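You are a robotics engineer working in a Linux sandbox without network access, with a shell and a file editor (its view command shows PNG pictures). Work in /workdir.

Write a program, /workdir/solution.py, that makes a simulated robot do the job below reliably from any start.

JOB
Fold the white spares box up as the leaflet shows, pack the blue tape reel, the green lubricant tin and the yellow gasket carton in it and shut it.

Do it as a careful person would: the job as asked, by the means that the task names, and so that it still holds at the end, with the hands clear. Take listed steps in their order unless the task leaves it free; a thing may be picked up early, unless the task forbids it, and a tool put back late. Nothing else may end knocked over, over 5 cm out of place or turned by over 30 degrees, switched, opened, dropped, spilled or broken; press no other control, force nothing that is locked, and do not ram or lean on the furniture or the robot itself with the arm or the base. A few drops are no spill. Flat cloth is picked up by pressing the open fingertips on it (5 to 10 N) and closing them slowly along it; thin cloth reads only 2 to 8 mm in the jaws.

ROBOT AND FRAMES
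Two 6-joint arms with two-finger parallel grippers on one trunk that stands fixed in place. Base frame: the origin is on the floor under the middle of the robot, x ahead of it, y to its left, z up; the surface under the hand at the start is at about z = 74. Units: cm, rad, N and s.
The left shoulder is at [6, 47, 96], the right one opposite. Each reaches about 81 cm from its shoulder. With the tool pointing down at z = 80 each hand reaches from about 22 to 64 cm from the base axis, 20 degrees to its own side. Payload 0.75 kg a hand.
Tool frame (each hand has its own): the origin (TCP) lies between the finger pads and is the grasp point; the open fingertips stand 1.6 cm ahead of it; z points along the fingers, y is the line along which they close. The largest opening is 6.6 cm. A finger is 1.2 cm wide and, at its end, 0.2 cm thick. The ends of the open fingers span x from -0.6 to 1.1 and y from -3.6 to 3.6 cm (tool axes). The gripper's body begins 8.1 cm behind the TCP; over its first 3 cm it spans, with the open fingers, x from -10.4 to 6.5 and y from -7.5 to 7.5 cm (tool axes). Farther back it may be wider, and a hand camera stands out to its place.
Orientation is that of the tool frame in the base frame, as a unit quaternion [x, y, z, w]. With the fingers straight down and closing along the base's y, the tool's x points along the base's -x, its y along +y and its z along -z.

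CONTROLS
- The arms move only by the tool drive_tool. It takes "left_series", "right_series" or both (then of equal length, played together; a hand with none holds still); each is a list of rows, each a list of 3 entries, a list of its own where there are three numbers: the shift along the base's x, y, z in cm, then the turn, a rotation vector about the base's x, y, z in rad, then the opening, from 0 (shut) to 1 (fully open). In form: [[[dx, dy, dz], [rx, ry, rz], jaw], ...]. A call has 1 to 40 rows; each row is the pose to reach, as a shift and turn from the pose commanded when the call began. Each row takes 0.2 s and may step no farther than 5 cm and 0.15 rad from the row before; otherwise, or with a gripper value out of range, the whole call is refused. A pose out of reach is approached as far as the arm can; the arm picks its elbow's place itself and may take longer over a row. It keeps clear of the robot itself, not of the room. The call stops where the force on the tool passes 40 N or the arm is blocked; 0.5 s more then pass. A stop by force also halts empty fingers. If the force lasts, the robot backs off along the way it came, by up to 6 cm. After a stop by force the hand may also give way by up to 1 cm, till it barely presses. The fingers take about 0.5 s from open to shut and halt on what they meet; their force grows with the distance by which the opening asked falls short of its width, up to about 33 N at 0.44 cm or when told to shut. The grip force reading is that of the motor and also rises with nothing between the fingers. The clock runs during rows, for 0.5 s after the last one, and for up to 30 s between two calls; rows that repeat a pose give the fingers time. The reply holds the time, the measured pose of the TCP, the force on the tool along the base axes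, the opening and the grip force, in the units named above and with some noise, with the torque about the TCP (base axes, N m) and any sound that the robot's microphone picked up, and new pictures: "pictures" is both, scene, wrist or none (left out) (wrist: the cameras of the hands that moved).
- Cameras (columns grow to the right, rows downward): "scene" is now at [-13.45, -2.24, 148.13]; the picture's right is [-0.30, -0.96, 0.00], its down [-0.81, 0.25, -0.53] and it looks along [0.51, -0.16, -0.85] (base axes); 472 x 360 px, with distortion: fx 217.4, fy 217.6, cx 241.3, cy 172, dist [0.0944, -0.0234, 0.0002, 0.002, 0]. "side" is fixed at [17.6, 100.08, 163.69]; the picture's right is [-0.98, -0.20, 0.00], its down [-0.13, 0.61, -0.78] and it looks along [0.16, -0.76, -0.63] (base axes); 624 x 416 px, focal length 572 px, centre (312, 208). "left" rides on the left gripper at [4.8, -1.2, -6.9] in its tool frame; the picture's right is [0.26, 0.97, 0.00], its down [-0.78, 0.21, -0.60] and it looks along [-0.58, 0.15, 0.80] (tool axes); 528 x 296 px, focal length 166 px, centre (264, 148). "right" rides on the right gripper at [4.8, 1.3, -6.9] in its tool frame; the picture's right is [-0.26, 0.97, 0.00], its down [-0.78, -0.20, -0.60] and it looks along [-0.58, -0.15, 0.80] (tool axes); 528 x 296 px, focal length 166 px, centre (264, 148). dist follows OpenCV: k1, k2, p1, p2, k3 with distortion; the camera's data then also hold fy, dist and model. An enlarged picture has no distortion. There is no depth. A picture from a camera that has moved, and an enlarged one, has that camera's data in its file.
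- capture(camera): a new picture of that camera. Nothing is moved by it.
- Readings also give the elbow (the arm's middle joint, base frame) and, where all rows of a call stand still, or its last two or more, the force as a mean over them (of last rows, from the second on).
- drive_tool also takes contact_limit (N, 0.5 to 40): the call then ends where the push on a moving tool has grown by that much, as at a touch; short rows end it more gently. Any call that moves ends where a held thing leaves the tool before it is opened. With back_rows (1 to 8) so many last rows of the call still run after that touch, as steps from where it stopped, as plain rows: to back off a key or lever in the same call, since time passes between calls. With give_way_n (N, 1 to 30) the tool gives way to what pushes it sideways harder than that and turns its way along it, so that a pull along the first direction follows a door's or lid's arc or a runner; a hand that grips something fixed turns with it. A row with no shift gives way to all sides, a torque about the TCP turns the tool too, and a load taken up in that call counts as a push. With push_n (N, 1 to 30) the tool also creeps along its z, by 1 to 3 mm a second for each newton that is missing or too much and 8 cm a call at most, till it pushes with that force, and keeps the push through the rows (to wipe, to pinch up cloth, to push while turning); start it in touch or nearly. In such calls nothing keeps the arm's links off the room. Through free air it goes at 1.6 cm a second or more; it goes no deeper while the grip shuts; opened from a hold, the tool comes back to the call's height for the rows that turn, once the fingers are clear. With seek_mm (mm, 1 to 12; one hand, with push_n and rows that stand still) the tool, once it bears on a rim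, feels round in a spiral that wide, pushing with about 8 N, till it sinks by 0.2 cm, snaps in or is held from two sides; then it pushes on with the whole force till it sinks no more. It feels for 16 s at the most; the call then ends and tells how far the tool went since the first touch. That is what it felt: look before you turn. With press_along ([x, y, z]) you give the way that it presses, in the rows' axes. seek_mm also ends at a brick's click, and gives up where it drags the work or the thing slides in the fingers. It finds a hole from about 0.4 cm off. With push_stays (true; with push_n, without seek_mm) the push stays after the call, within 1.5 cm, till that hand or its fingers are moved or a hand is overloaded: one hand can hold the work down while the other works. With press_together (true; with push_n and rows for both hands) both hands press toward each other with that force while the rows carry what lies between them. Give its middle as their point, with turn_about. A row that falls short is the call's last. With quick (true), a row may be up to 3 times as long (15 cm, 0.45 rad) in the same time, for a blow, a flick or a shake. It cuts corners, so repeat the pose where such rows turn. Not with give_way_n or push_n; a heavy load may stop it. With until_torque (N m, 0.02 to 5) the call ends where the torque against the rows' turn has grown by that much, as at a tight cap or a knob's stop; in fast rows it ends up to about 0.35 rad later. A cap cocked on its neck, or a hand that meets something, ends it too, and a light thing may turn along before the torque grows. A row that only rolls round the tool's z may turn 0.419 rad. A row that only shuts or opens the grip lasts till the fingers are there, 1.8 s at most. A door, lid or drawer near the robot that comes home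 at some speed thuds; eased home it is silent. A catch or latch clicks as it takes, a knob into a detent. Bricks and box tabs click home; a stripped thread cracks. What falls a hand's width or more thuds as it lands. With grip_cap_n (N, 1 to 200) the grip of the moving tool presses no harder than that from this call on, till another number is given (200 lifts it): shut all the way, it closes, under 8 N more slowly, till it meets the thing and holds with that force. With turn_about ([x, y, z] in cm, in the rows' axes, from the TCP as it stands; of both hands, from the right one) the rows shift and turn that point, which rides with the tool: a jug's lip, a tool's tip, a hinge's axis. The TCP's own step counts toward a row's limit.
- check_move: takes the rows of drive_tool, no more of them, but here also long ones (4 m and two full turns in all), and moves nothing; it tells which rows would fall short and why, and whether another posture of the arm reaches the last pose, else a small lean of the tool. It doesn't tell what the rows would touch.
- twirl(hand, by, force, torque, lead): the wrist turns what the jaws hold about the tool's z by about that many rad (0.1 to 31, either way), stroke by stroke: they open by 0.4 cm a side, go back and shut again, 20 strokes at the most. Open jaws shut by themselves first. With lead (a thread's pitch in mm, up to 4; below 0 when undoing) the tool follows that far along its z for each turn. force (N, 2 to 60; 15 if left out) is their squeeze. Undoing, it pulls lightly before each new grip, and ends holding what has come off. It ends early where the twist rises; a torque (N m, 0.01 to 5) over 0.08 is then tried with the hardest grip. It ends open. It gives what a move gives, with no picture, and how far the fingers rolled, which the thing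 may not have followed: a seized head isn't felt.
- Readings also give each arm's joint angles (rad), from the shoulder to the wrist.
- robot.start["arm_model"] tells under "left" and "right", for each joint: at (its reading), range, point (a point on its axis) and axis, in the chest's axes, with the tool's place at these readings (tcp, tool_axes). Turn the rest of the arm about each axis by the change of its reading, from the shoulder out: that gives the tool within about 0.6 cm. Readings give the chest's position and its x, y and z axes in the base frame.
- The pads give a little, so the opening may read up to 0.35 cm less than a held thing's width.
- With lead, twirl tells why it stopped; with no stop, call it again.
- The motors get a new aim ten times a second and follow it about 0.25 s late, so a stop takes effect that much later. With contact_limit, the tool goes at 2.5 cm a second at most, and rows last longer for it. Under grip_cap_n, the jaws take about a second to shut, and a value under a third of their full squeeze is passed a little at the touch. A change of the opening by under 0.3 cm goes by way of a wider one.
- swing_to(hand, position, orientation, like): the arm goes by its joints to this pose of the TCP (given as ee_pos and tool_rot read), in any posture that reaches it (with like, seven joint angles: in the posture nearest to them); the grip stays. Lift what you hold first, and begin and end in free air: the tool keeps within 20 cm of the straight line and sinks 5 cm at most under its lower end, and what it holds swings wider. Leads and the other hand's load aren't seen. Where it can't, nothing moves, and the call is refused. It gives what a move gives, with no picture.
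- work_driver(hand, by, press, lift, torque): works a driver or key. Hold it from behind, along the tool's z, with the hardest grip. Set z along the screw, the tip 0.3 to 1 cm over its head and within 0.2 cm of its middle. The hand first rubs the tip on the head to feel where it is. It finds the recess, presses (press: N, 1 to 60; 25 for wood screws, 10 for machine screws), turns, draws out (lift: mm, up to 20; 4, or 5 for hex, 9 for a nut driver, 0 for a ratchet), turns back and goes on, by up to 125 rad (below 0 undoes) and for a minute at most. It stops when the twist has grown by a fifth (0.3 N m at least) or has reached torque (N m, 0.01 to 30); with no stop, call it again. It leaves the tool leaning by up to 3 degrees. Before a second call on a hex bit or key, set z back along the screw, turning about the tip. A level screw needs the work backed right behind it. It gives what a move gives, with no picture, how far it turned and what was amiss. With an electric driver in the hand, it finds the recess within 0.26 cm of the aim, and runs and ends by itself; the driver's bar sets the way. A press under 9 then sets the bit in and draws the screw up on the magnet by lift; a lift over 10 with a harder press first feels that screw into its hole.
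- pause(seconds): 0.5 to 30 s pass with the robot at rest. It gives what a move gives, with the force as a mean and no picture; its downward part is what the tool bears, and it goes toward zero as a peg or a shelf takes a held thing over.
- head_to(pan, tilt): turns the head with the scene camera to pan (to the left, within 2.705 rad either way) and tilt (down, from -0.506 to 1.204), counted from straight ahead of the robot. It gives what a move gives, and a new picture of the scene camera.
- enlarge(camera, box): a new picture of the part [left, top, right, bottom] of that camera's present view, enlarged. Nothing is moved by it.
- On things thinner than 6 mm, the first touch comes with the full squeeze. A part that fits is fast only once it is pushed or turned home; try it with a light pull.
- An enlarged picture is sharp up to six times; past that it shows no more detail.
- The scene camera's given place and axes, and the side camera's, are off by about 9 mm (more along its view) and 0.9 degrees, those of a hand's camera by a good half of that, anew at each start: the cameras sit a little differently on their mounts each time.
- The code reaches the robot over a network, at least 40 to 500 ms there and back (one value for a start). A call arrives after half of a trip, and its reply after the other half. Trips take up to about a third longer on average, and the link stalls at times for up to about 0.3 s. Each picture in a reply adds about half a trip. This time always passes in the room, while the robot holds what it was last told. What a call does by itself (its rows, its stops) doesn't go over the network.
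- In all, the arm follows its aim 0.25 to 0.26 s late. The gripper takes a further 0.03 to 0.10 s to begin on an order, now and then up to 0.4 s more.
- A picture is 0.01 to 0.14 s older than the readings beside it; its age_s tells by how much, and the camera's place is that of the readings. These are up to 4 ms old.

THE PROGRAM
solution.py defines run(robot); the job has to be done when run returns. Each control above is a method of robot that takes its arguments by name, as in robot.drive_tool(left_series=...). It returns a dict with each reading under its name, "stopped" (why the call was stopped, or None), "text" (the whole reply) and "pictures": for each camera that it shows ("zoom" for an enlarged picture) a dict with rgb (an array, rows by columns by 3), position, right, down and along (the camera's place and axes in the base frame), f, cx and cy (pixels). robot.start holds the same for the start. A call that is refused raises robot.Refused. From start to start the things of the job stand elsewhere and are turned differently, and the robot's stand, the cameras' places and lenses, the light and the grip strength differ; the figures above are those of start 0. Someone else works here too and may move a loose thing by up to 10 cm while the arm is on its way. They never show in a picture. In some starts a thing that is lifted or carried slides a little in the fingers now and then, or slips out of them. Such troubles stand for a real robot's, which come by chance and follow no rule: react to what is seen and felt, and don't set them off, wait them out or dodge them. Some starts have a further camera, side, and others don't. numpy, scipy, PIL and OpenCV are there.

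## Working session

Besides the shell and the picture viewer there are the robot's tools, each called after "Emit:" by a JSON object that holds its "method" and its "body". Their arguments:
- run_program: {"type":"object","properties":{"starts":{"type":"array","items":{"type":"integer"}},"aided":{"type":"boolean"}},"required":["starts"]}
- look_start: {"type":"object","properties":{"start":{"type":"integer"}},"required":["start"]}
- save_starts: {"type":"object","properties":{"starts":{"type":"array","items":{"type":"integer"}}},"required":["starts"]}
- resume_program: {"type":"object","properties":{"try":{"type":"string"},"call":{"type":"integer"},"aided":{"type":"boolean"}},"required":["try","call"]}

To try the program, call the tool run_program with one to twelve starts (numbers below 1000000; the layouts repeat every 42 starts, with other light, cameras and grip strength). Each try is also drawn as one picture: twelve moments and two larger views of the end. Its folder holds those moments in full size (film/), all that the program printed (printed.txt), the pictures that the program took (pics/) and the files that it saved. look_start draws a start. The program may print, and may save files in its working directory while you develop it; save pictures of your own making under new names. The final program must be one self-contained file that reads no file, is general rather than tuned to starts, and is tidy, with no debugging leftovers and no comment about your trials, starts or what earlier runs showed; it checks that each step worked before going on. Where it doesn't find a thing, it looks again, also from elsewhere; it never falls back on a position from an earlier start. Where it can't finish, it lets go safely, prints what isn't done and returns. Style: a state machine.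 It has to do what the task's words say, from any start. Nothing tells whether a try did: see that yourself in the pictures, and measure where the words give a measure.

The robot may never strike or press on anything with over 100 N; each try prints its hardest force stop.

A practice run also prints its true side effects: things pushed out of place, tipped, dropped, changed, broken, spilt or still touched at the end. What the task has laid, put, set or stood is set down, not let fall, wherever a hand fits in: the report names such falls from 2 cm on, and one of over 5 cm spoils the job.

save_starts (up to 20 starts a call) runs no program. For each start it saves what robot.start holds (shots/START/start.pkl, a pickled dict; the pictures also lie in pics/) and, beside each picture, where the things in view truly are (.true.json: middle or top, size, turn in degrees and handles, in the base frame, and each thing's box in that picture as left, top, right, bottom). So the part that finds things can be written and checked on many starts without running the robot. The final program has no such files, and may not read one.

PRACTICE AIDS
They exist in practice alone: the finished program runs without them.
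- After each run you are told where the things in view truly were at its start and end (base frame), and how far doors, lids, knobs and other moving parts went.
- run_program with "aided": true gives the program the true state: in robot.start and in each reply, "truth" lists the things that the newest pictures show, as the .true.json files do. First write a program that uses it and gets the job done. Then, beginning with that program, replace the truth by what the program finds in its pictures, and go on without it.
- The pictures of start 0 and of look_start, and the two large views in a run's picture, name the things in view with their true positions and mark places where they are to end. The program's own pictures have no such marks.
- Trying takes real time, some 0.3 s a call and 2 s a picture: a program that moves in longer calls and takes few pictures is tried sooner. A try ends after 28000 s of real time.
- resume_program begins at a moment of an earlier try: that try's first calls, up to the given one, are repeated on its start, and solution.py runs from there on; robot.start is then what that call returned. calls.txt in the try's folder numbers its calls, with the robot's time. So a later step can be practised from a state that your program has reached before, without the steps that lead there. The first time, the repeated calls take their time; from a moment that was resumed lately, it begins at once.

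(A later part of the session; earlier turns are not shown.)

```bash
cd /workdir; cat tools/rolls.py; cat src/exp_roll.py; python3 tools/rolls.py 9 091_start16 091_start3 091_start9
```

```text
import sys,re
skip=int(sys.argv[1])
for d in sys.argv[2:]:
    txt=open(f'/workdir/runs/{d}/log.txt').read()
    b=[b for b in txt.split('== ')[1:] if 'pair roll' in b][0]
    print('##',d,b.split('\n')[0]); k=0
    for l in b.split('\n')[1:]:
        if re.search('price|track|VISION|pair|left the tool',l) and '#' not in l: continue
        l=re.sub(r'\s+',' ',l).replace('[ ','[').replace(' ]',']').replace('. ',' ').replace('.]',']').strip()
        l=re.sub(r'goal \[.*?\] ','',l)
        if l.startswith('r ['): print(re.sub(r'\[-\d\.\d+ ','[',l)[2:],end=' '); continue
        k+=1
        if k>skip and l: print(l[:150])
def _peek(s,at=(0,0,2),rad=17):
    if s.state!='front': return
    cam='side' if 'side' in s.cams else 'scene'; s.robot.T={}
    tell=s.tell; s.tell=lambda T:None; s.see((0,-4,3),15,cam)
    if not {'top','inner','front'}<=set(hinges(s.robot.T)) and cam=='side': s.see((0,-4,3),15,'scene')
    del s.tell
    T=s.robot.T; b=T.get('white spares box'); H=hinges(T)
    print('  #',s.robot.n,b and f"c{np.round(s.box.local(np.array(b['centre'])+s.off),1)} t{b['tilt']}",' '.join(f"{H[k]['now']:.0f}" if k in H else '-' for k in ('front','top','inner')),'| s',' '.join(f"{H[k]['now']:.1f}" if k in H else '-' for k in ('sideL','sideR')),'e',' '.join(f"{H[k]['now']:.0f}" if k in H else '-' for k in ('earFL','earFR')))
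Dev.peek=_peek
_turn=Dev.turn
def _t(s,state): s.state=state; _turn(s,state)
Dev.turn=_t
def _latch(s,arm,pose):
    s.attempts['roll']+=1
    Job.latch(s,arm,pose)
    for dz,slant in ((1.5,-18),(1.2,-30),(1.2,-6)):
        if s.rig.clicks: break
        print('  again',dz,slant)
        s.rig.anchor(arm); v,w=s.tip(arm,0)[1:]
        s.rig.follow(arm,[arm.goal],push=np.zeros(3),width=2.6,hold=2); s.rig.grip(arm,2.6,grip_cap_n=200); s.rig.anchor(arm)
        s.log(arm); s.peek()
        s.trace(arm,[pose((0,np.array([0,v,2.5]),slant,2.6,0))],2.6); s.rig.settle(arm,0.2,2); s.log(arm); s.peek()
        Job.latch(s,arm,pose)
Dev.latch=_latch
STOP=lambda s,state: state=='back' or s.attempts['roll']>=1
## 091_start16 front call 496 t 1222 real 1211 spot [35.3  3.8  3.6  0. ]
[-5 6.3] [-5 6.3] [-7.7 3] [-4 -4 5] # 527 c[-0.1 0.1 0.1] t0 76 45 22 | s 82.1 80.9 e 88 88
[-3.6 5.2] [-3.4 5.2] [-6.4 2.7] [-5 -3 6] # 529 c[-0.1 0.1 0.1] t0 87 57 28 | s 82.2 81.9 e 93 94
[-3.1 3.5] [-3.1 3.6] [-6.2 2.4] [-4 -2 5] # 531 c[-0.1 0.1 0.1] t0 86 78 41 | s 87.3 87.3 e 89 89
[-3.3 2.1] [-3.7 2] [-6.5 1.5] [-2 -3 4] # 533 c[-0.1 0.1 0.1] t0 88 92 57 | s 89.5 89.5 e 90 90
[-6.37 1.43] [-3.98 1.41] F [-2 -5 3] w 2.39 ff 3.6 # 538 c[-0.1 -0.1 0.1] t0 88 97 58 | s 90.0 90.0 e 90 90
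[-6.71 2.25] [-3.38 1.21] F [-4 -7 4] w 3.49 ff 0.6 # 540 c[-0.1 0.1 0.1] t0 88 94 56 | s 90.0 90.0 e 90 90
[-5.41 1.73] [-4.13 1.35] F [-3 -6 7] w 1.34 ff 30.9 # 543 c[-0.3 1.1 0.2] t0 91 69 111 | s 90.0 90.0 e 90 90
[-5.39 1.71] [-4.11 1.35] F [3 0 18] w 1.33 ff 30.3 # 545 c[-0.3 1.2 0.1] t0 91 69 111 | s 90.0 90.0 e 90 90
[-5.38 1.7] [-4.1 1.34] F [4 2 18] w 1.33 ff 16.6 # 547 c[-0.3 1.2 0.1] t0 91 72 108 | s 90.0 90.0 e 90 90
SOUND 548 heard: click, click
[-5.43 1.48] [-4.1 1.11] F [3 -0 16] w 1.38 ff 9.1 # 549 c[-0.3 1.2 0.1] t0 91 80 101 | s 90.0 90.0 e 90 90
see 556 ([35.3, 6.0, 74.1], 4.0, 0) sideR 90 sideL 90 earFR 90 earFL 90 front 89 top 80 inner 99
## 091_start3 front call 480 t 1232 real 1077 spot [35.   2.   3.2  0. ]
[-5 6.3] [-5 6.3] [-7.7 3] [-3 -5 6] # 513 c[0 0.2 0.1] t0 77 40 22 | s 87.2 83.7 e 89 88
[-3.6 5.2] [-3.6 5.2] [-6.6 2.6] [-4 -4 5] # 515 c[0 0.2 0.1] t0 86 60 28 | s 87.2 83.7 e 89 90
[-3.1 3.5] [-3.1 3.5] [-6.3 2.3] [-3 -4 6] # 517 c[0 0.2 0.1] t0 89 91 27 | s 89.1 89.1 e 91 92
[-3.3 2.1] [-3.1 2.3] [-5.9 1.8] [-0 -2 6] # 519 c[0.1 0.1 0.1] t0 89 98 42 | s 90.1 90.3 e 90 91
[-6.54 1.3] [-3.88 1.29] F [-3 -5 5] w 2.66 ff 0.6 # 524 c[0.2 -0.5 0.1] t0 88 97 54 | s 90.1 90.3 e 90 90
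[-6.61 2.12] [-3.68 1.21] F [-4 -10 7] w 3.07 ff 15.4 # 526 c[0 -0.5 0.5] t3 89 93 59 | s 89.9 90.2 e 91 91
[-5.57 1.44] [-4.21 1.02] F [1 -1 6] w 1.42 ff 30.4 # 529 c[-0.2 1 0.2] t0 91 71 109 | s 89.8 90.0 e 90 90
[-5.4 1.49] [-4.06 1.1] F [3 1 16] w 1.4 ff 29.5 # 531 c[-0.2 1.1 0.1] t0 91 71 109 | s 89.8 90.0 e 90 90
[-5.41 1.42] [-4.06 1.04] F [3 2 15] w 1.41 ff 14.1 # 533 c[-0.2 1.1 0.1] t0 91 72 108 | s 89.8 90.0 e 90 90
[-5.39 1.42] [-4 1.02] F [4 2 14] w 1.45 ff 11.0 # 535 c[-0.2 1.1 0.1] t0 91 77 104 | s 89.9 90.1 e 90 90
SOUND 536 heard: click, click
[-5.45 1.26] [-4.02 0.85] F [4 3 12] w 1.49 ff 7.5 # 537 c[-0.3 1.1 0.1] t0 91 79 101 | s 89.9 90.1 e 90 90
see 544 ([34.9, 4.4, 74.1], 3.0, 0) sideR 90 earFR 90 earFL 90 front 89 top 79 inner 100
## 091_start9 front call 456 t 1165 real 1074 spot [34.9  2.1  3.2  0. ]
[-5 6.3] [-5.1 6.4] [-7.8 3.2] [-4 -5 5] # 490 c[0.4 -0 0] t0 79 41 18 | s 77.6 76.7 e 88 88
[-3.6 5.2] [-3.5 5.3] [-6.5 2.7] [-4 -4 7] # 492 c[0.3 -0 0] t0 90 54 24 | s 80.9 80.2 e 101 104
[-3.1 3.5] [-3 4.6] [-6.2 3.3] [-8 -13 20] # 494 c[0.4 -0 0] t0 92 54 40 | s 83.3 83.6 e 103 106
[-3.3 2.1] [-3.7 0.7] [-6.3 0.3] [-3 -3 4] # 496 c[0.3 -0 0] t0 88 63 93 | s 87.0 87.0 e 89 89
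[-6.69 1.2] [-4.22 1.16] F [-4 -6 1] w 2.47 ff 3.1 # 502 c[0.6 -0.6 0] t0 87 50 100 | s 87.5 87.5 e 89 89
[-3 -6.54 2.49] [-3.18 1.47] F [-6 -10 1] w 3.51 ff 1.8 # 504 c[0.6 0.1 0.1] t0 87 52 99 | s 87.8 87.8 e 89 89
[-5.26 1.91] [-4.06 1.56] F [3 2 7] w 1.26 ff 32.9 # 507 c[0.7 1.3 0] t0 91 59 120 | s 87.7 87.7 e 90 90
[-5.16 1.99] [-3.96 1.64] F [3 2 16] w 1.25 ff 32.8 # 509 c[0.7 1.3 0] t0 91 59 120 | s 87.7 87.7 e 90 90
[-5.19 1.93] [-3.96 1.58] F [3 2 15] w 1.28 ff 14.7 # 511 c[0.7 1.3 0] t0 91 60 120 | s 87.7 87.7 e 90 90
[-5.2 1.94] [-3.95 1.58] F [-0 -3 15] w 1.3 ff 10.6 # 513 c[0.7 1.3 0] t0 91 60 119 | s 87.8 87.8 e 90 90
[-5.28 1.57] [-3 -3.9 1.17] F [2 0 13] w 1.44 ff 7.6 # 515 c[0.7 1.3 0] t0 91 60 119 | s 87.8 87.8 e 90 90
again 1.5 -18
[-6.1 1.98] [-3.59 1.2] F [-2 -3 -0] w 2.63 ff 1.9 # 518 c[0.5 0.6 0.1] t0 89 50 112 | s 87.8 87.8 e 90 90
[-5.67 2.92] [-3.17 2.11] F [2 2 1] w 2.63 ff 2.3 # 522 c[0.8 0.7 0.5] t4 89 49 110 | s 87.8 87.7 e 90 90
[-5.23 1.77] [-3.92 1.34] F [-1 -4 6] w 1.38 ff 32.3 # 525 c[0.5 1.3 0.1] t0 91 58 121 | s 87.9 87.9 e 90 90
[-5.07 1.73] [-3.77 1.32] F [3 3 14] w 1.37 ff 31.9 # 527 c[0.5 1.5 0] t0 91 58 121 | s 87.9 87.9 e 90 90
[-5.1 1.72] [-3.74 1.28] F [-3 -6 14] w 1.43 ff 14.5 # 529 c[0.5 1.5 0] t0 91 60 120 | s 87.9 87.9 e 90 90
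[-5.04 1.76] [-3.69 1.34] F [1 0 14] w 1.42 ff 10.4 # 531 c[0.5 1.5 0] t0 91 60 119 | s 87.9 87.9 e 90 90
[-5.09 1.72] [-3.7 1.28] F [2 1 13] w 1.46 ff 7.5 # 533 c[0.5 1.5 0] t0 91 60 119 | s 87.9 87.9 e 90 90
again 1.2 -30
[-5.9 1.95] [-3.41 1.13] F [4 6 -1] w 2.62 ff 1.7 # 536 c[0.5 0.8 0.1] t0 89 50 114 | s 87.9 87.9 e 90 90
[-5.65 2.94] [-3.24 1.9] F [-5 -9 2] w 2.62 ff 1.4 # 539 c[0.6 0.8 0.4] t3 89 49 116 | s 87.9 87.9 e 90 90
[-5.11 2.02] [-3.63 1.4] F [-1 -3 6] w 1.61 ff 30.2 # 542 c[0.4 1.7 0.1] t0 91 58 121 | s 88.0 88.0 e 90 90
[-4.88 1.99] [-3.41 1.39] F [3 3 15] w 1.59 ff 29.5 # 544 c[0.4 1.8 0] t0 91 59 121 | s 88.0 88.0 e 90 90
[-4.9 2] [-3.38 1.39] F [5 5 15] w 1.64 ff 13.9 # 546 c[0.4 1.8 0] t0 91 60 120 | s 88.1 88.0 e 90 90
[-4.93 1.95] [-3.44 1.35] F [-1 -6 13] w 1.61 ff 10.5 # 548 c[0.3 1.8 0] t0 91 60 119 | s 88.1 88.1 e 90 90
[-4.92 1.99] [-3.37 1.37] F [-3 -8 14] w 1.67 ff 7.9 # 550 c[0.3 1.8 0] t0 91 60 119 | s 88.1 88.1 e 90 90
again 1.2 -6
[-5.87 2.33] [-3.49 1.28] F [-5 -8 0] w 2.6 ff 1.8 # 553 c[0.5 0.8 0.2] t1 90 51 116 | s 88.1 88.1 e 90 90
[-5.22 2.77] [-2.63 2.54] F [1 2 1] w 2.6 ff 1.8 # 557 c[0.9 0.9 0.5] t4 87 46 105 | s 88.1 88.0 e 89 89
[-4.92 1.92] [-4.07 1.82] F [-4 -6 3] w 0.86 ff 33.2 # 560 c[0.9 1.2 0.1] t0 91 58 121 | s 88.4 88.3 e 90 90
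[-4.85 1.81] [-3.99 1.72] F [1 3 13] w 0.86 ff 33.1 # 562 c[0.9 1.3 0] t0 91 59 121 | s 88.4 88.3 e 90 90
[-4.85 1.92] [-3.93 1.82] F [-1 -0 11] w 0.93 ff 14.5 # 564 c[0.9 1.3 0] t0 91 60 120 | s 88.4 88.4 e 90 90
[-4.88 1.82] [-3.96 1.72] F [-2 -2 11] w 0.93 ff 10.3 # 566 c[0.9 1.3 0] t0 91 60 119 | s 88.4 88.4 e 90 90
[-4.89 1.82] [-3.95 1.72] F [-1 -1 10] w 0.94 ff 7.6 # 568 c[0.9 1.3 0] t0 91 60 119 | s 88.4 88.4 e 90 90
see 575 ([35.0, 4.1, 74.1], 3.0, 0) sideR 88 sideL 88 earFR 89 earFL 89 front 52 top 32 inner 72
```

```bash
cd /workdir; sed -n 212,345p src/steps.py
```

```text
            self.trace(arm, [finger_at(flap.face(angle, flap.length, offset) + miss, R, finger)],
                       pushes=PRISE_FORCE * flap.normal(angle + 90) + UP, step=0.5)
            stayed = np.linalg.norm(np.cross(self.tip(arm, finger) - miss - flap.crease, flap.along)) > flap.length - 0.7
            print(f' {angle}:{np.linalg.norm(np.cross(self.tip(arm, finger) - miss - flap.crease, flap.along)) - flap.length:.1f},{flap.angle_at(self.tip(arm, finger) - miss):.0f}', end='')  #dev
            if not stayed:
                break
        print()  #dev
        self.rig.anchor(arm)
        self.go(arm, beside(self.tip(arm, finger)[2] + 0.2), push=np.zeros(3))
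        self.rig.settle(arm, 0.3, 2)
        return stayed

    def fold(self, flap, angle, places, width=OPENING, offsets=(0, 2, -2)):
        """Prises a flap off the table, scoops it up with one finger and pushes it over to this angle."""
        start, slant, radius = max(self.box.angles[flap.name], 8), 45, flap.length - 1.1

        def stroke(offset, side, swing):
            R = straddle(flap.out, -slant, side, 0, swing)
            points = [flap.face(a, flap.length, offset) + 1.1 * R[:, 2] for a in np.linspace(min(start, 90 - slant), 90 - slant, 4)]
            points[0][2] = max(points[0][2], 0.3)
            entry = np.r_[(flap.face(min(start, 90 - slant), flap.length, offset) + flap.out)[:2], points[0][2]]
            return ([finger_at(p, R, side) for p in [entry + 5 * UP, entry] + points]
                    + [finger_at(flap.face(a, radius, offset), R, side, width) for a in (90, angle)])

        options = [(0.1 * abs(offset) + (swing / 20) ** 2, arm, [stroke(offset, side, swing)[i] for i in (0, 1, 5, 6, 7)], (offset, side, swing))
                   for offset, arm, side, swing in product(offsets, (self.left, self.right), (1, -1), (0, 15, -15, 30, -30))]
        card = np.vstack([self.box.outline(**{flap.name: a}) for a in (start, 90, angle)])
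        arm, _, (offset, side, swing), hold = yield from self.pair(options, width, self.holds_on(places), card, 'fold the ' + flap.name)
        other, poses = self.other(arm), stroke(offset, side, swing)
        self.outcomes = [{flap.name: 0.6 * angle, **{ear: -38 for ear in HINGES if PANELS[ear][0] == flap.name}}]
        self.attempts[flap.name] += 1
        self.park(arm)
        self.hold(other, *hold, -3 * flap.out)
        self.approach(arm, poses[1], OPENING, poses[0])
        if start < 11:
            any(self.prise(arm, flap, poses[0][1], side, offset) for _ in range(3))
            self.go(arm, poses[1])
        arm.pushing = side
        self.trace(arm, poses[2:6], pushes=FEED * np.array([flap.push(a, start, radius) for a in np.linspace(start, 90 - slant, 4)]))
        self.sweep(arm, flap, angle, poses[0][1], radius, offset, side, width)
        self.leave(arm)
        self.leave(other)

    def fold_side(self, flap):
        places = [(0.05 * (6 + u), flap.out * u + v * V + CARD * UP) for u in (-5, -2.5, 0) for v in (-3, 0, 3)]
        return self.fold(flap, 156, places)

    def fold_wing(self, flap):
        """Folds a wing flat onto the lid, which lies on the table."""
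        places = [(0.1 * abs(d - 6), flap.crease - d * flap.out + a * flap.along + CARD / 2 * UP) for d in (5, 8, 11) for a in (-2, 1)]
        return self.fold(flap, 160, places, offsets=(0,))

    def fold_inner(self):
        return self.fold(FRONT, 45, [(0.1 * abs(u) + 0.3 * (v + 8), np.array([u, v, CARD])) for u in (0, 4, -4, 7, -7) for v in (-8, -6.6)])

    def fold_tuck(self, angle=88):
        """Grips the tuck flap, with the lid in the air, and twists it round its crease; the lid is lowered meanwhile."""
        def grasp(back, flap, finger, sway):
            F, t = panel_frames({'back': back, 'lid': self.box.angles['lid'], 'flap': flap})['flap']
            z = F @ [np.sin(sway), -np.cos(sway), 0]
            return F @ [0, 22.1, CARD / 2] + t, np.c_[np.cross(finger * F[:, 2], z), finger * F[:, 2], z]

        def stroke(lowered, finger, sway, count):
            stops = np.linspace([back, start], [back - lowered, angle], count + 1)
            return [back_off(grasp(back, start, finger, sway), 5)] + [grasp(*stop, finger, sway) for stop in stops] + [grasp(back, 0.6 * angle, finger, sway)]

        back, start = self.box.angles['back'], self.box.angles['flap']
        options = [(4 * sway ** 2 + abs(lowered - 10) / 10, arm, stroke(lowered, finger, sway, 3), (lowered, finger, sway))
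                   for arm, lowered, finger, sway in product((self.left, self.right), (0, 10, 20), (1, -1), (0, 0.25, -0.25))]
        cost, arm, _, choice, _ = self.only(self.rank(options, self.box.outline()), 'fold the tuck flap')
        yield cost
        print('   tuck', arm.hand, round(cost, 1), choice)  #dev
        poses = stroke(*choice, 12)
        self.outcomes = [{'flap': 0.6 * angle, 'lid': 2}]
        self.park(self.other(arm))
        self.approach(arm, poses[1], 4.5, poses[0], near=3)
        self.rig.grip(arm, 0, grip_cap_n=200)
        for part in (poses[2:6], poses[6:10], poses[10:-1]):
            self.rig.anchor(arm)
            self.trace(arm, part)
            self.log(arm); self.peek((0, 10, 6))  #dev
        self.rig.take(self.robot.pause(seconds=4))
        self.rig.anchor(arm)
        self.go(arm, poses[-1], step=1.5)
        self.rig.grip(arm, 3.0)
        self.leave(arm)

    def press(self, place, force, what, outcomes):
        """Presses down on a place near the front wall with the shut fingertips."""
        options = [((slant / 20) ** 2 + 0.2 * abs(offset), arm, [raised(pose, 5), pose], None)
                   for arm, offset, slant, side in product((self.left, self.right), (0, 3, -3), (0, 12, -12, 24, -24), (1, -1))
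                   for pose in [(place + offset * U, straddle(U, slant, side))]]
        cost, arm, poses, _, _ = self.only(self.rank(options, self.box.outline()), what)
        yield cost
        self.outcomes = outcomes
        self.park(self.other(arm))
        self.approach(arm, poses[1], 0, poses[0])
        for share in (0.4, 0.7, 1.0):
            self.rig.anchor(arm)
            self.bear(arm, -share * force * UP, hold=2)
            self.log(arm); self.peek(place, 12)  #dev
        self.leave(arm)

    def seat(self):
        """Presses the top of the rolled front wall down, so that its tabs go into their slots."""
        return self.press(np.array([0, -5.5, 4.8]), 24, 'press the front wall home', [HALF_ROLLED])

    def fold_ear(self, name, angle=166):
        """Grips an ear of a standing side from above and twists it round its crease."""
        su, sv = (1 if name[-1] == 'R' else -1), (1 if name[-2] == 'B' else -1)
        side, start = PANELS[name][0], self.box.angles[name]

        def grasp(wall, ear, finger, tilt):
            F, t = panel_frames({side: wall, name: ear})[name]
            z = F @ [-su * np.cos(tilt), np.sin(tilt), 0]
            return F @ [su * 11.5, sv * (9.45 - 0.25 * sv), CARD / 2] + t, np.c_[np.cross(finger * F[:, 2], z), finger * F[:, 2], z]

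        def stroke(wall, finger, tilt, count):
            first = grasp(self.box.angles[side], start, finger, tilt)
            return [back_off(first, 5), first] + [grasp(wall, a, finger, tilt) for a in np.linspace(start, angle, count + 1)[1:]]

        options = [(4 * tilt ** 2 + abs(wall - 88) / 8, arm, stroke(wall, finger, tilt, 4), (wall, finger, tilt))
                   for arm, wall, finger, tilt in product((self.left, self.right), (76, 82, 88), (1, -1), (0, 0.25, -0.25))]
        places = [(0.03 * (6 + su * u), np.array([u, v, CARD])) for u in (-su * 5, -su * 2.5, 0) for v in (-3, 0, 3)]
        arm, _, choice, hold = yield from self.pair(options, 2.5, self.holds_on(places), self.box.outline(), 'fold the ' + name)
        other, poses = self.other(arm), stroke(*choice, 12)
        self.outcomes = [{name: 86, side: 84}]
        self.park(arm)
        self.hold(other, *hold, 0 * U)
        self.approach(arm, poses[1], 2.5, poses[0], near=3)
        self.rig.grip(arm, 0, grip_cap_n=200)
        for part in (poses[2:6], poses[6:10], poses[10:]):
            self.rig.anchor(arm)
            self.trace(arm, part)
```

```bash
cd /workdir; cat src/job.py
```

```text
# ---------------------------------------------------------------- the things
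CARRY_FORCE = 12.0
SLANTS = (0, 12, 24, 34, 44)


class Packer(Folder):
    def look_for(self, thing, near, within):
        """Looks for a thing with the head's camera, and failing that with the hands' from above the table."""
        around = near + within * np.array([U + V, U - V, V - U, -U - V])
        if thing.find(self.cal.scene_view(self.enlarge(around)), self.box, near, within):
            return True
        for arm, place in ((self.right, (32, -8)), (self.left, (32, 12)), (self.right, (44, -20)), (self.left, (48, 18))):
            self.park(self.other(arm))
            q = arm.posture(np.array([*place, TABLE + 22]), axes(lean(12, U), U))
            if q is not None:
                self.travel(arm, q, OPENING)
                if thing.find(arm.view(self.capture(arm)), self.box, near, 60):
                    return True
        return False

    def picks(self, thing, steepest):
        """The best ways to grip a thing: (cost, arm, poses, (heading, slant)); the fingers close across their heading."""
        middle, card = self.box.local(thing.place) + thing.size[2] / 2 * UP, self.box.outline()
        points, blocks = hand_shape(min(OPENING, thing.size[1] + 2.0))
        headings = np.radians(np.arange(0, 360, 20)) if thing.round else thing.yaw - self.box.yaw + np.array([0, np.pi])
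        options = []
        for slant, heading, side, cant in product(SLANTS, headings, (1, -1), (0,) if thing.round else (0, 9, -9)):
            toward = turn(UP * heading) @ U
            R = turn(toward * np.radians(cant)) @ axes(lean(slant, toward), side * toward)
            pose = (middle + R[:, 2] * (thing.size[2] / 2 - 0.3 - 0.55 * abs(R[2, 0]) - 1.5 * abs(R[2, 1])) / -R[2, 2], R)
            if slant <= steepest and (slant or side > 0):
                tip, R = self.pose(*pose)
                gap = min(self.gap(tip + points @ R.T, thing).min(), block_gap(card, (tip, R), blocks) + 0.4)
                cost = (slant / 20) ** 2 + abs(cant) / 3 + np.exp((0.8 - gap) / 0.35)
                options += [(cost, arm, [raised(pose, 7), pose], (heading, slant)) for arm in (self.left, self.right)]
        return [pick for arm, slant in product((self.left, self.right), SLANTS)
                for pick in self.rank([o for o in options if o[1] is arm and o[3][1] == slant], card, 3, BODY)]

    def move(self, thing, targets, steepest=44):
        """Takes a thing to one of the targets: (cost, place in the base frame, the heading to set it down with or None)."""
        options, start = [], self.box.local(thing.place)
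        for cost, arm, poses, (heading, slant), _ in self.picks(thing, steepest):
            shoulder = arm.points[0]
            near = []
            for target in sorted((t for t in targets if np.linalg.norm((t[1] - shoulder)[:2]) < 58 + 0.4 * slant), key=lambda t: t[0]):
                if len(near) < 8 and all(np.linalg.norm(target[1] - t[1]) > 2.5 for t in near):
                    near.append(target)
            for more, place, wanted in near:
                swing = np.arctan2(*(place - shoulder)[1::-1]) - np.arctan2(*(thing.place - shoulder)[1::-1])
                turns = swing + np.array([0, 0.7, -0.7]) if wanted is None else wanted - self.box.yaw - heading + np.array([0, np.pi])
                for spin in (turns + np.pi) % (2 * np.pi) - np.pi:
                    def carried(part):
                        R = turn(UP * spin * part)
                        return start + part * (self.box.local(place) - start) + R @ (poses[1][0] - start), R @ poses[1][1]

                    way = [raised(carried(part), 4) for part in (0.2, 0.5, 0.8)] + [raised(carried(1), 7), carried(1)]
                    options.append((cost + more + 0.3 * abs(spin), arm, poses + way, (place, spin)))
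        cost, arm, poses, (place, spin), _ = self.only(self.rank(options, self.box.outline(), 1, BODY), 'move the ' + thing.name)
        yield cost
        print('   move', thing.name, arm.hand, round(cost, 1), thing.place, '->', place, 'spin', round(spin, 2), (self.box.R @ poses[1][1])[:, 2])  #dev
        self.park(self.other(arm))
        self.travel(arm, arm.posture(*self.pose(*poses[0])), min(OPENING, thing.size[1] + 2.0))
        was, yaw = thing.place, thing.yaw
        if not thing.find(arm.view(self.capture(arm)), self.box, was, 14):
            thing.place = None
            raise Failed(f'the {thing.name} is not where it was')
        self.check(thing)  #dev
        twist = 0.0 if thing.round else (thing.yaw - yaw + np.pi / 2) % np.pi - np.pi / 2
        if np.linalg.norm(thing.place - was) > 2.0 or abs(twist) > 0.25:
            raise Failed(f'the {thing.name} has moved')
        tip, R = self.pose(*poses[1])
        hold = turn(UP * twist) @ (tip - was), turn(UP * twist) @ R
        self.rig.move(arm, (thing.place + hold[0] + 2.4 * UP, hold[1]), step=2)
        self.rig.settle(arm)
        self.rig.move(arm, (thing.place + hold[0], None))
        self.rig.settle(arm, 0.2, 1)
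        self.rig.grip(arm, 0, hold=3, grip_cap_n=CARRY_FORCE)
        self.log(arm)  #dev
        if abs(arm.width - thing.size[1] + 0.1) > 0.45:
            raise Failed(f'the {thing.name} was not gripped')
        self.rig.anchor(arm)
        self.bring(arm, thing, hold, place, spin - twist)

    def bring(self, arm, thing, hold, place, spin):
        """Carries a gripped thing no higher than it must go, sets it down and looks where it lies.

        If the hand meets something it tries a higher way, and failing that it puts the thing back."""
        def pose(part, height):
            R = turn(UP * spin * part)
            return start + part * (place - start) + R @ hold[0] + height * UP, R @ hold[1]

        def lead(path, step):
            stopped = self.rig.follow(arm, path, step=step)
            if arm.width < thing.size[1] - 0.7:
                thing.place = None
                raise Failed(f'the {thing.name} slipped out of the fingers')
            self.rig.settle(arm, 0.15, 2)
            self.log(arm)  #dev
            return stopped

        start, card = thing.place, self.box.outline()
        parts = np.linspace(0, 1, int(np.linalg.norm(place - start) / 1.5) + 3)
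        heights = []
        for at in start + parts[:, None] * (place - start):
            under = card[np.linalg.norm((card - at)[:, :2], axis=1) < thing.radius + 3.5, 2]
            crowded = self.gap(at[None], thing)[0] < thing.radius + 3.5 or self.box.holds(at)
            heights.append(max(under.max(initial=0) - at[2] + 1.2, Clutter.LOW + 0.4 if crowded else 2.0))
        lead(self.rig.line(arm, [pose(0, heights[0])]), 1.0)
        way = [arm.goal] + self.rig.line(arm, [pose(*stop) for stop in zip(parts, heights)])
        if lead(way, 1.6) and lead([lifted(arm.q, 12), lifted(way[-1], 12), way[-1]], 1.6):
            lead([lifted(arm.q, 6), lifted(way[0], 12), way[0]], 1.6)
            place, spin = start, 0.0
        lead(self.rig.line(arm, [pose(1, 2.3 if self.box.holds(place) else 1.2)]), 1.0)
        self.rig.move(arm, pose(1, 0), step=0.6)
        self.rig.bear(arm, -3 * UP)
        self.rig.grip(arm, min(OPENING, arm.width + 0.9), hold=2)
        self.rig.anchor(arm)
        self.rig.move(arm, (arm.tip - 2.5 * arm.R[:, 2], None), pose(1, 7), step=1.5, push=np.zeros(3))
        thing.place, thing.yaw = place, thing.yaw + spin
        if not thing.find(arm.view(self.capture(arm)), self.box, place, 14):
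            thing.place = None
        self.check(thing)  #dev

    def free_places(self, thing):
        """Places on the table with room for a thing and the fingers, and how much room each has to spare."""
        places = map_points(self.box.origin[2])[::6, 20:-20:6][self.clutter.seen[::6, 20:-20:6]]
        hull = cv2.convexHull(self.box.outline()[:, :2].astype(np.float32))
        card = [-cv2.pointPolygonTest(hull, (x, y), True) for x, y, _ in places]
        spare = np.minimum(self.gap(places, thing), card) - thing.radius - 1.8
        return places[spare > 0], spare[spare > 0]

    def slot(self, thing):
        """The place in the box near a thing's own at which it has most room."""
        best = (-np.inf,)
        for shift in product(np.arange(-1.5, 1.6, 0.25), repeat=2):
            place = np.r_[thing.slot + shift, CARD]
            rim = thing.solid(place, 0)
            gaps = [other.gap(self.box.world(rim)).min() for other in self.things
                    if other.inside and other.place is not None and other is not thing]
            best = max(best, (min(0.6, room_in_box(rim), *gaps) - 0.2 * np.linalg.norm(shift), *place))
        return self.box.world(best[1:])

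    def packed(self, thing):
        """Whether it lies in the box, clear of the other things and of the ways of the wings and the tuck flap."""
        if not thing.inside:
            return False
        rim = thing.solid(thing.place, thing.yaw)
        earlier = [other.gap(rim).min() for other in self.things[:self.things.index(thing)]]
        return room_in_box(self.box.local(rim)) > -0.2 and min(earlier, default=0) > -0.35


def room_in_box(points):
    return min(8.1 - np.abs(points[:, 0]).max(), points[:, 1].min() + 4.1, 5.6 - points[:, 1].max())


# ---------------------------------------------------------------- the job
# Spots (x, y, turn, tilt) at which both arms reach well for each stage, the better ones first.
def spots(xs, ys, turns):
    return [np.array([x, y, yaw, 0.0]) for yaw, y, x in product(turns, ys, xs)]


LENGTHWAYS = spots((35, 33, 31), (5, 8, 2), (-90, -75, -105))
CROSSWAYS = spots((47, 44, 50, 31), (7, 4), (0,))
FRONTWAYS = spots((34, 32), (5, 2, 9), (0, -10))
ROLLING = spots((35, 33), (2, 4, 0), (3, 12))
TIPPING = spots((33, 31), (3, 0, 6), (-30, -42))
TIPPED = spots((24,), (7.5,), (-69, -63, -75)) + spots((27,), (1, 4), (-50,)) + spots((25.5, 22.5), (7.5, 10, 4), (-69, -60))
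SHUTTING = spots((35, 37, 33), (2, 4, 0), (-5,))
EARS = ('earFL', 'earFR', 'earBR', 'earBL')
LIFTED = 8


class Job(Packer):
    """The states. Each one judges the box as it was last seen, does one thing and names the state that follows."""
    seatings = 0

    def price(self, steps, spot=None):
        """What the dearest of the steps would cost with the box at this spot."""
        was, worst = self.box, 0.0
        self.box = was if spot is None else was.at(*spot)
        try:
            base = self.card_cost(self.box)
            for step in steps:
                worst = max(worst, next(step())) if base + worst < self.too_dear else worst
            return base + worst
        except Failed:
            return np.inf
        finally:
            self.box = was

    def work(self, choices, spots, fair=5.0):
        """Does the first step of one of the choices if that can be done well here; else takes the box to a better spot."""
        astray = min(np.sum(((spot - self.box.spot) / [3, 3, 9, 10]) ** 2) for spot in spots)
        best = (self.too_dear, None, None)
        for spot, steps in product([None] * int(astray < fair) + spots, choices):
            cost = self.price(steps, spot) + (astray if spot is None else 0.0)
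            print('      price', spot, round(cost, 1))  #dev
            if cost < best[0] - 1.0 and (spot is None or np.abs((spot - self.box.spot) / [1, 1, 3, 10]).max() > 1):
                best = (cost, spot, steps)
            if best[0] < fair:
                break
        _, spot, steps = best
        if steps is None:
            raise NoWay('there is no spot at which the hands reach')
        self.do(steps[0]() if spot is None else self.carry(spot) if any(self.wall_grasps()) else self.drag(spot))

    def do(self, step):
        self.stale = True
        for _ in step:
            pass

    def flat_spots(self):
        yaw = self.box.spot[2]
        return [np.r_[spot[:2], yaw, 0] for spot in (LENGTHWAYS[:9] if abs(yaw + 90) < 45 else CROSSWAYS)]

    def route(self):
        """Points of the table that the card will sweep over."""
        def first_clear(spots, angles):
            box = Box(self.box.origin, 0, angles)
            return max(spots, key=lambda spot: min(2.5, self.clutter.gap(box.at(*spot).outline()).min()))

        sides = dict.fromkeys(('sideL', 'sideR') + EARS, 90)
        tray = dict(sides, front=90, top=90, inner=90)
        stages = [(self.flat_spots(), {}), (LENGTHWAYS, {}), (FRONTWAYS, sides), (ROLLING, dict(sides, front=20, top=40)), (TIPPING, tray),
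                  (TIPPED, dict(tray, back=45)), (SHUTTING, dict(tray, back=45))]
        points, was = [], self.box.spot
        for spots, angles in stages:
            spot = first_clear(spots, angles)
            points += [Box(self.box.origin, 0, angles).at(*at).outline() for at in np.linspace(was, spot, 9)[2 * (not points):]]
            was = spot
        return cKDTree(np.vstack(points)[:, :2])

    def survey(self):
        self.calibrate()
        middle = np.array([44, 0, TABLE])
        view = self.cal.scene_view(self.enlarge(middle + np.array(list(product((-22, 30), (-44, 52), (0,)))), 0))
        for thing in self.things:
            if not thing.find(view, self.box, middle, 42) and not self.look_for(thing, middle, 32):
                raise Failed(f'the {thing.name} is not to be seen')
            self.check(thing)  #dev
        self.clutter = Clutter(view, self.box, self.things)
        self.zone = self.route()
        return 'clear'

    def in_the_way(self, thing):
        return self.zone.query(thing.solid(thing.place, thing.yaw)[:, :2])[0].min() < 2.8

    def found(self, thing):
        if thing.place is None and not self.look_for(thing, np.array([42, -8, TABLE]), 36):
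            raise Failed(f'the {thing.name} is not to be seen')
        return thing

    def clear(self):
        todo = [thing for thing in self.things if self.in_the_way(self.found(thing))]
        if not todo:
            return 'sides'
        thing = min(todo, key=lambda thing: np.linalg.norm(thing.place - self.right.points[0]))
        places, spare = self.free_places(thing)
        reach = np.linalg.norm((places - self.right.points[0])[:, :2], axis=1)
        costs = (0.05 * np.linalg.norm(places - thing.place, axis=1) + np.maximum(reach - 54, 0) ** 2 / 25 + 2 * np.exp(-spare / 0.7)
                 + np.maximum(28 - reach, 0) / 2)
        aside = self.zone.query(places[:, :2])[0] - thing.radius - 3.6
        best = places[np.argmin(costs + 100 * (aside < 0))]
        costs = np.where(aside < 0, 9 + 0.15 * np.linalg.norm(places - best, axis=1) + np.exp(-spare), costs)
        self.do(self.move(thing, [(cost, place, None) for cost, place in zip(costs, places) if cost < self.too_dear]))
        return 'clear'

    def flap_steps(self, flap, fold, offsets=(0, 2, -2)):
        """A flap that has twice stayed flat when prised is pinched up first."""
        pinch = self.box.angles[flap.name] < LIFTED and self.attempts[flap.name] % 4 > 1
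        return [partial(self.lift, flap, offsets)] * int(pinch) + [partial(fold, flap)]

    def sides(self):
        todo = [flap for flap in SIDES if self.box.angles[flap.name] < 84]
        if not todo:
            return 'ears'
        todo.sort(key=lambda flap: (self.box.angles[flap.name] < LIFTED, -(self.box.R @ flap.out)[0]))
        self.work([self.flap_steps(flap, self.fold_side) for flap in todo], LENGTHWAYS if any(self.wall_grasps()) else self.flat_spots())
        return 'sides'

    def ears(self):
        todo = [name for name in EARS if self.box.angles[name] < 68]
        if not todo:
            return 'crease'
        self.work([[partial(self.fold_ear, todo[0])]], spots((37,), (5, 2, 8), (-90,)) + LENGTHWAYS)
        return 'ears'

    def crease(self):
        angles = self.box.angles
        if angles['top'] + angles['inner'] > 23 and angles['front'] > 8:
            return 'front'
        started = angles['front'] + angles['top'] + angles['inner'] >= LIFTED
        first = self.fold_inner if self.attempts['inner'] % 3 == 2 else partial(self.lift, FRONT)
        self.work([[first] * (not started) + [self.crease_front]], FRONTWAYS)
        return 'crease'

    def rolled(self):
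        """Whether the front wall stands, as it does only with its inner panel down; once its tabs have clicked the tray is fast."""
        if self.box.angles['front'] < 75 and not self.fixed:
            self.rig.clicks = 0
            return False
        tray = {**dict.fromkeys(('sideL', 'sideR', 'earFL', 'earFR'), 90), **ROLLED}
        self.box.bend(tray)
        self.fixed = tray if self.rig.clicks else {}
        return True

    def front(self):
        if not self.rolled():
            self.seatings = 0
            self.work([[self.roll]], ROLLING, 13)
        elif not self.fixed and self.seatings < 2:
            self.seatings += 1
            self.do(self.seat())
        else:
            return 'back'
        return 'front'

    def back(self):
        if not self.rolled():
            return 'front'
        if self.box.angles['back'] > 33:
            self.box.bend({'earBL': 89, 'earBR': 89})
            return 'wings'
        self.work([[self.raise_back]], TIPPING)
        return 'back'

    def wings(self):
        todo = [flap for flap in WINGS if self.box.angles[flap.name] < 86]
        if not todo:
            return 'tuck'
        self.work([self.flap_steps(todo[0], self.fold_wing, (0,))], [spot + [0, 0, 0, self.box.angles['back']] for spot in TIPPED], 9)
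        return 'wings'

    def tuck(self):
        if self.box.angles['tilt'] > 5:
            self.do(self.carry(SHUTTING[0]))
        elif self.box.angles['flap'] < 42:
            self.work([[self.fold_tuck]], SHUTTING)
        else:
            return 'pack'
        return 'tuck'

    def pack(self):
        if np.abs((SHUTTING[0] - self.box.spot) / [3, 3, 10, 5]).max() > 1:
            self.do(self.carry(SHUTTING[0]))
            return 'pack'
        for thing in self.things:
            seen = copy(thing)
            if thing.inside and not seen.find(self.scene, self.box, self.box.origin, 10):
                thing.place = None
            elif thing.inside and (thing.place is None or np.linalg.norm(seen.place - thing.place) > 0.8):
                thing.place, thing.yaw, thing.inside = seen.place, seen.yaw, seen.inside
        thing = next((thing for thing in self.things if not self.packed(self.found(thing))), None)
        if thing is None:
            return 'close'
        step = self.move(thing, [(0.0, self.slot(thing), self.box.yaw)], 24)
        try:
            next(step)
        except Failed:
            places, spare = self.free_places(thing)
            costs = (0.3 * np.linalg.norm(places[:, :2] - [36, -16], axis=1) + 2 * np.exp(-spare / 0.7)
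                     + 9 * (np.linalg.norm(places - thing.place, axis=1) < 4))
            step = self.move(thing, [(cost, place, None) for cost, place in zip(costs, places)])
        self.do(step)
        return 'pack'

    def close(self):
        over = self.box.angles['back'] + self.box.angles['lid']
        if self.box.angles['back'] > 82 and over > 175:
            return 'done'
        if over > 150:
            self.do(self.press(folded(self.box.angles, 'lid', 0, 19, -0.1), 14, 'press the lid down', [SHUT]))
        else:
            self.work([[self.shut]], SHUTTING)
        return 'close'

    def withdraw(self):
        """Lets go of whatever the hands hold or press on and draws them back."""
        for arm in (self.left, self.right):
            self.rig.anchor(arm)
            if arm.tip[2] < TABLE + 16:
                self.rig.follow(arm, [arm.goal], width=min(OPENING, arm.width + 1.5), push=np.zeros(3), hold=2)
                self.leave(arm)


# state: (what it stands for, how many turns it may take)
STATES = {'survey': ('find the blank and the things', 3), 'clear': ('clear the work place', 14), 'sides': ('fold the sides up', 28),
          'ears': ('fold the ears in', 18), 'crease': ('crease the front wall', 18), 'front': ('roll the front wall home', 18),
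          'back': ('fold the back wall up', 9), 'wings': ('fold the wings in', 32),
          'tuck': ('fold the tuck flap in', 8), 'pack': ('pack the things', 20),
          'close': ('shut the lid', 9)}


def run(robot):
    job, state = begin(robot)  #dev
    job, state = Job(robot), 'survey'  #final
    turns = Counter()
    while state != 'done' and turns[state] < STATES[state][1]:
        turns[state] += 1
        try:
            if job.stale:
                job.look()
            job.turn(state)  #dev
            state, job.too_dear = getattr(job, state)(), TOO_DEAR
        except (Failed, robot.Refused) as trouble:
            print(f'Could not {STATES[state][0]}: {trouble}')
            if isinstance(trouble, NoWay):
                job.too_dear = min(3 * job.too_dear, 9 * TOO_DEAR)
            with suppress(Failed, robot.Refused):
                job.withdraw()
    with suppress(Failed, robot.Refused):
        job.park()
    left = [] if state == 'done' else [what for what, _ in list(STATES.values())[list(STATES).index(state):]]
    job.finish(state, turns)  #dev
    print('Not done: ' + '; '.join(left) if left else 'The box is folded, packed and shut.')
```

```bash
cd /workdir; python3 tools/rolls.py 6 091_start20 091_start4 091_start6 091_start11 091_start2 | awk '/^##/{n=0} {n++; if(n<=12) print}'
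```

```text
## 091_start20 front call 446 t 1104 real 1030 spot [33.5  4.1  1.4  0. ]
[-11.9 6.3] [-12.2 6.2] [-14.9 3] [-3 -2 4] # 471 c[0.2 -0.1 0.2] t0 38 21 13 | s 86.4 89.0 e 90 90
[-9.9 6.3] [-9.6 6.4] [-12.3 3.2] [-3 -4 2] # 473 c[0.2 -0.1 0.2] t0 49 22 13 | s 86.4 89.0 e 90 90
[-7.1 6.8] [-7 6.8] [-9.7 3.6] [-3 -5 4] # 475 c[0.2 -0.1 0.2] t0 69 28 15 | s 86.4 89.0 e 90 90
[-5 6.3] [-5 6.2] [-7.7 3] [-3 -5 5] # 477 c[0.2 -0.1 0.2] t0 86 33 18 | s 86.4 89.0 e 90 90
[-3.6 5.2] [-3.8 5.3] [-6.7 2.7] [-5 -7 6] # 479 c[0.2 -0.1 0.2] t0 91 55 26 | s 86.6 88.9 e 92 92
[-3.1 3.5] [-3.1 3.4] [-6.2 2.2] [-4 -6 5] # 481 c[0.2 -0.1 0.2] t0 91 90 29 | s 89.3 89.2 e 93 92
[-3.3 2.1] [-3.2 2.2] [-6.1 1.7] [-4 -6 6] # 483 c[0.2 -0.1 0.2] t0 90 98 42 | s 90.1 90.2 e 90 90
[-6.33 1.69] [-3.75 1.71] F [-1 -3 5] w 2.58 ff 5.4 # 489 c[0.4 -0.2 0.2] t0 88 98 52 | s 90.1 90.2 e 90 90
[-6.91 2.18] [-3.55 1.12] F [-3 -10 3] w 3.53 ff 1.4 # 491 c[0.2 -0.3 0.2] t0 88 97 55 | s 90.2 90.2 e 90 90
[-5.57 1.93] [-4.23 1.52] F [-3 -10 8] w 1.4 ff 31.8 # 494 c[0.1 0.8 0.3] t0 91 70 110 | s 90.2 90.2 e 90 90
[-5.46 1.77] [-4.18 1.39] F [3 2 18] w 1.34 ff 31.5 # 496 c[0.1 0.9 0.2] t0 91 70 110 | s 90.2 90.2 e 90 90
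## 091_start4 front call 486 t 1099 real 1062 spot [35.2  1.9  3.3  0. ]
[-11.9 6.3] [-11.8 6.5] [-14.6 3.2] [-2 -2 3] # 510 c[0.3 -0.4 -0] t0 38 22 12 | s 85.7 87.2 e 91 91
[-9.9 6.3] [-9.7 6.5] [-12.4 3.2] [-4 -3 3] # 512 c[0.3 -0.4 -0] t0 51 24 13 | s 85.7 87.2 e 91 91
[-7.1 6.8] [-7 6.7] [-9.8 3.5] [-4 -4 3] # 514 c[0.3 -0.4 -0] t0 72 28 14 | s 85.7 87.2 e 91 91
[-5 6.3] [-5.1 6.2] [-7.8 3] [-4 -4 6] # 516 c[0.3 -0.4 -0] t0 87 36 17 | s 85.7 87.2 e 91 91
[-3.6 5.2] [-3.9 5] [-6.8 2.5] [-5 -6 6] # 518 c[0.3 -0.4 -0] t0 91 60 26 | s 85.8 87.2 e 94 93
[-3.1 3.5] [-3.3 3.4] [-6.5 2.3] [-6 -8 6] # 520 c[0.3 -0.4 -0] t0 91 86 28 | s 88.8 88.8 e 94 94
[-3.3 2.1] [-3.5 2.3] [-6.4 1.8] [-2 -5 7] # 524 c[0.3 -0.4 -0] t0 90 98 39 | s 90.6 90.6 e 91 91
[-6.29 1.68] [-3.78 1.7] F [-0 -0 4] w 2.51 ff 4.9 # 530 c[0.3 -0.2 -0] t0 90 98 52 | s 90.7 90.7 e 90 90
[-6.94 2.29] [-3.57 1.22] F [-5 -8 2] w 3.53 ff 1.3 # 532 c[0.2 -0.2 -0] t0 88 97 52 | s 90.7 90.7 e 90 90
[-5.47 1.94] [-4.19 1.54] F [-3 -6 9] w 1.34 ff 32.5 # 535 c[0.4 1 0.1] t0 91 70 110 | s 90.7 90.7 e 90 90
[-5.47 1.91] [-4.19 1.53] F [-0 -4 19] w 1.33 ff 32.7 # 537 c[0.4 1 -0] t0 91 70 110 | s 90.7 90.7 e 90 90
## 091_start6 front call 657 t 1491 real 1310 spot [33.2  5.4  0.5  0. ]
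[-12 6.3] [-12.2 6.4] [-14.9 3.2] [-2 -3 3] # 685 c[0 -0 -0] t0 38 24 9 | s 79.9 81.9 e 90 89
[-10 6.3] [-9.9 6.4] [-12.6 3.1] [-3 -4 2] # 687 c[0 -0 -0] t0 46 25 9 | s 79.9 81.9 e 90 89
[-7.1 6.8] [-6.9 6.8] [-9.6 3.6] [-3 -5 3] # 689 c[0 -0 -0] t0 69 30 10 | s 79.9 81.9 e 90 89
[-5 6.3] [-5.1 6.3] [-7.8 3.1] [-2 -4 5] # 691 c[0 -0 -0] t0 85 36 12 | s 79.9 81.9 e 90 89
[-3.6 5.2] [-3.8 5.1] [-6.8 2.6] [-5 -7 7] # 693 c[0 -0 -0] t0 94 56 17 | s 80.6 81.5 e 115 121
[-3.1 3.5] [-2.8 4.9] [-6 3.7] [-7 -15 19] # 695 c[0 -0 -0] t0 94 61 21 | s 81.6 81.2 e 121 123
STOP 696 stopped in row 4 (right hand): the force on the tool passed its limit at 44 N (the readings are from after the
Could not roll the front wall home: it took too much force to roll the front wall
see 706 ([33.5, 9.9, 74.1], -1.0, 0) earFR 92 earFL 92 front 54 top 35 inner 10
## 091_start11 front call 577 t 1256 real 1131 spot [35.3  2.1  2.6  0. ]
[-11.8 6.3] [-11.9 6.4] [-14.6 3.3] [-2 -3 2] # 605 c[0 -0 0.2] t0 36 20 15 | s 80.5 84.4 e 92 -
[-9.8 6.3] [-9.7 6.3] [-12.3 3.1] [-3 -3 3] # 607 c[0 -0 0.2] t0 47 21 16 | s 80.5 84.4 e 92 89
[-7.1 6.8] [-7.1 6.8] [-9.7 3.6] [-3 -5 3] # 609 c[0 -0 0.2] t0 67 26 18 | s 80.5 84.4 e 92 89
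[-5 6.3] [-5 6.4] [-7.7 3.2] [-3 -5 5] # 611 c[0 -0 0.2] t0 79 37 24 | s 80.5 84.4 e 92 89
[-3.6 5.2] [-3.4 5.2] [-6.4 2.7] [-5 -4 6] # 613 c[0 -0 0.2] t0 91 50 32 | s 81.2 84.5 e 97 94
[-3.1 3.5] [-3 3.6] [-6.2 2.3] [-4 -3 6] # 615 c[0 -0 0.2] t0 91 74 45 | s 87.3 87.3 e 95 95
[-3.3 2.1] [-3.4 2] [-6.2 1.5] [-4 -3 5] # 617 c[0 -0 0.2] t0 89 98 45 | s 90.1 90.2 e 90 90
[-6.51 1.4] [-3.92 1.38] F [-3 -5 5] w 2.59 ff 4.3 # 622 c[0.3 -0.4 0.2] t0 88 98 54 | s 90.1 90.2 e 90 90
[-6.87 2.08] [-3.53 1.01] F [-4 -9 3] w 3.51 ff 1.0 # 624 c[0.2 -0.3 0.2] t0 88 94 60 | s 90.1 90.1 e 90 90
[-5.65 1.53] [-4.27 1.1] F [2 1 7] w 1.44 ff 23.2 # 627 c[0.2 0.8 0.2] t0 91 70 110 | s 90.0 90.1 e 90 90
[-5.58 1.48] [-4.23 1.07] F [4 3 16] w 1.41 ff 23.1 # 629 c[0.2 0.8 0.2] t0 91 70 110 | s 90.0 90.1 e 90 90
## 091_start2 front call 582 t 1392 real 1308 spot [35.3  3.9  2.9  0. ]
[-11.8 6.4] [-11.8 6.4] [-14.5 3.2] [-2 -2 2] # 609 c[-0.1 -0.3 0.1] t0 40 26 8 | s 83.8 - e 92 -
[-9.8 6.4] [-9.7 6.5] [-12.3 3.3] [-3 -4 2] # 611 c[-0.1 -0.3 0.1] t0 50 27 8 | s 83.8 82.0 e 92 -
[-7.1 6.8] [-7 6.8] [-9.7 3.6] [-2 -4 3] # 613 c[-0.1 -0.3 0.1] t0 71 31 9 | s 83.8 82.0 e 92 92
[-5 6.3] [-5 6.2] [-7.7 3] [-4 -4 6] # 615 c[-0.1 -0.3 0.1] t0 87 39 11 | s 83.8 82.0 e 92 92
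[-3.6 5.2] [-3.8 5.1] [-6.8 2.6] [-5 -7 6] # 617 c[-0.1 -0.3 0.1] t0 92 61 17 | s 83.5 82.7 e 107 104
[-3.1 3.5] [-3.1 4.5] [-6.3 3.3] [-8 -11 15] # 619 c[-0.1 -0.3 0.1] t0 91 60 37 | s 85.1 84.8 e 105 103
[-3.3 2.1] [-3.4 1.3] [-6.6 0.7] [-1 -3 4] # 621 c[-0.1 -0.3 0.1] t0 87 77 74 | s 88.2 88.2 e 89 89
[-6.41 1.29] [-3.88 1.27] F [-4 -7 2] w 2.53 ff 2.2 # 626 c[-0.2 -0.3 0.1] t0 87 69 82 | s 89.0 89.0 e 89 89
[-6.62 2.23] [-3.26 1.18] F [-5 -9 2] w 3.52 ff 2.1 # 628 c[-0.2 0.1 0.3] t1 87 70 83 | s 89.0 89.0 e 89 89
[-5.29 1.8] [-4.01 1.41] F [-2 -6 7] w 1.34 ff 32.6 # 631 c[-0.2 1.2 0.2] t0 91 67 113 | s 88.9 88.9 e 90 90
[-5.27 1.76] [-3.98 1.38] F [-2 -7 15] w 1.34 ff 31.8 # 633 c[-0.2 1.2 0.1] t0 91 67 113 | s 88.9 88.9 e 90 90
```

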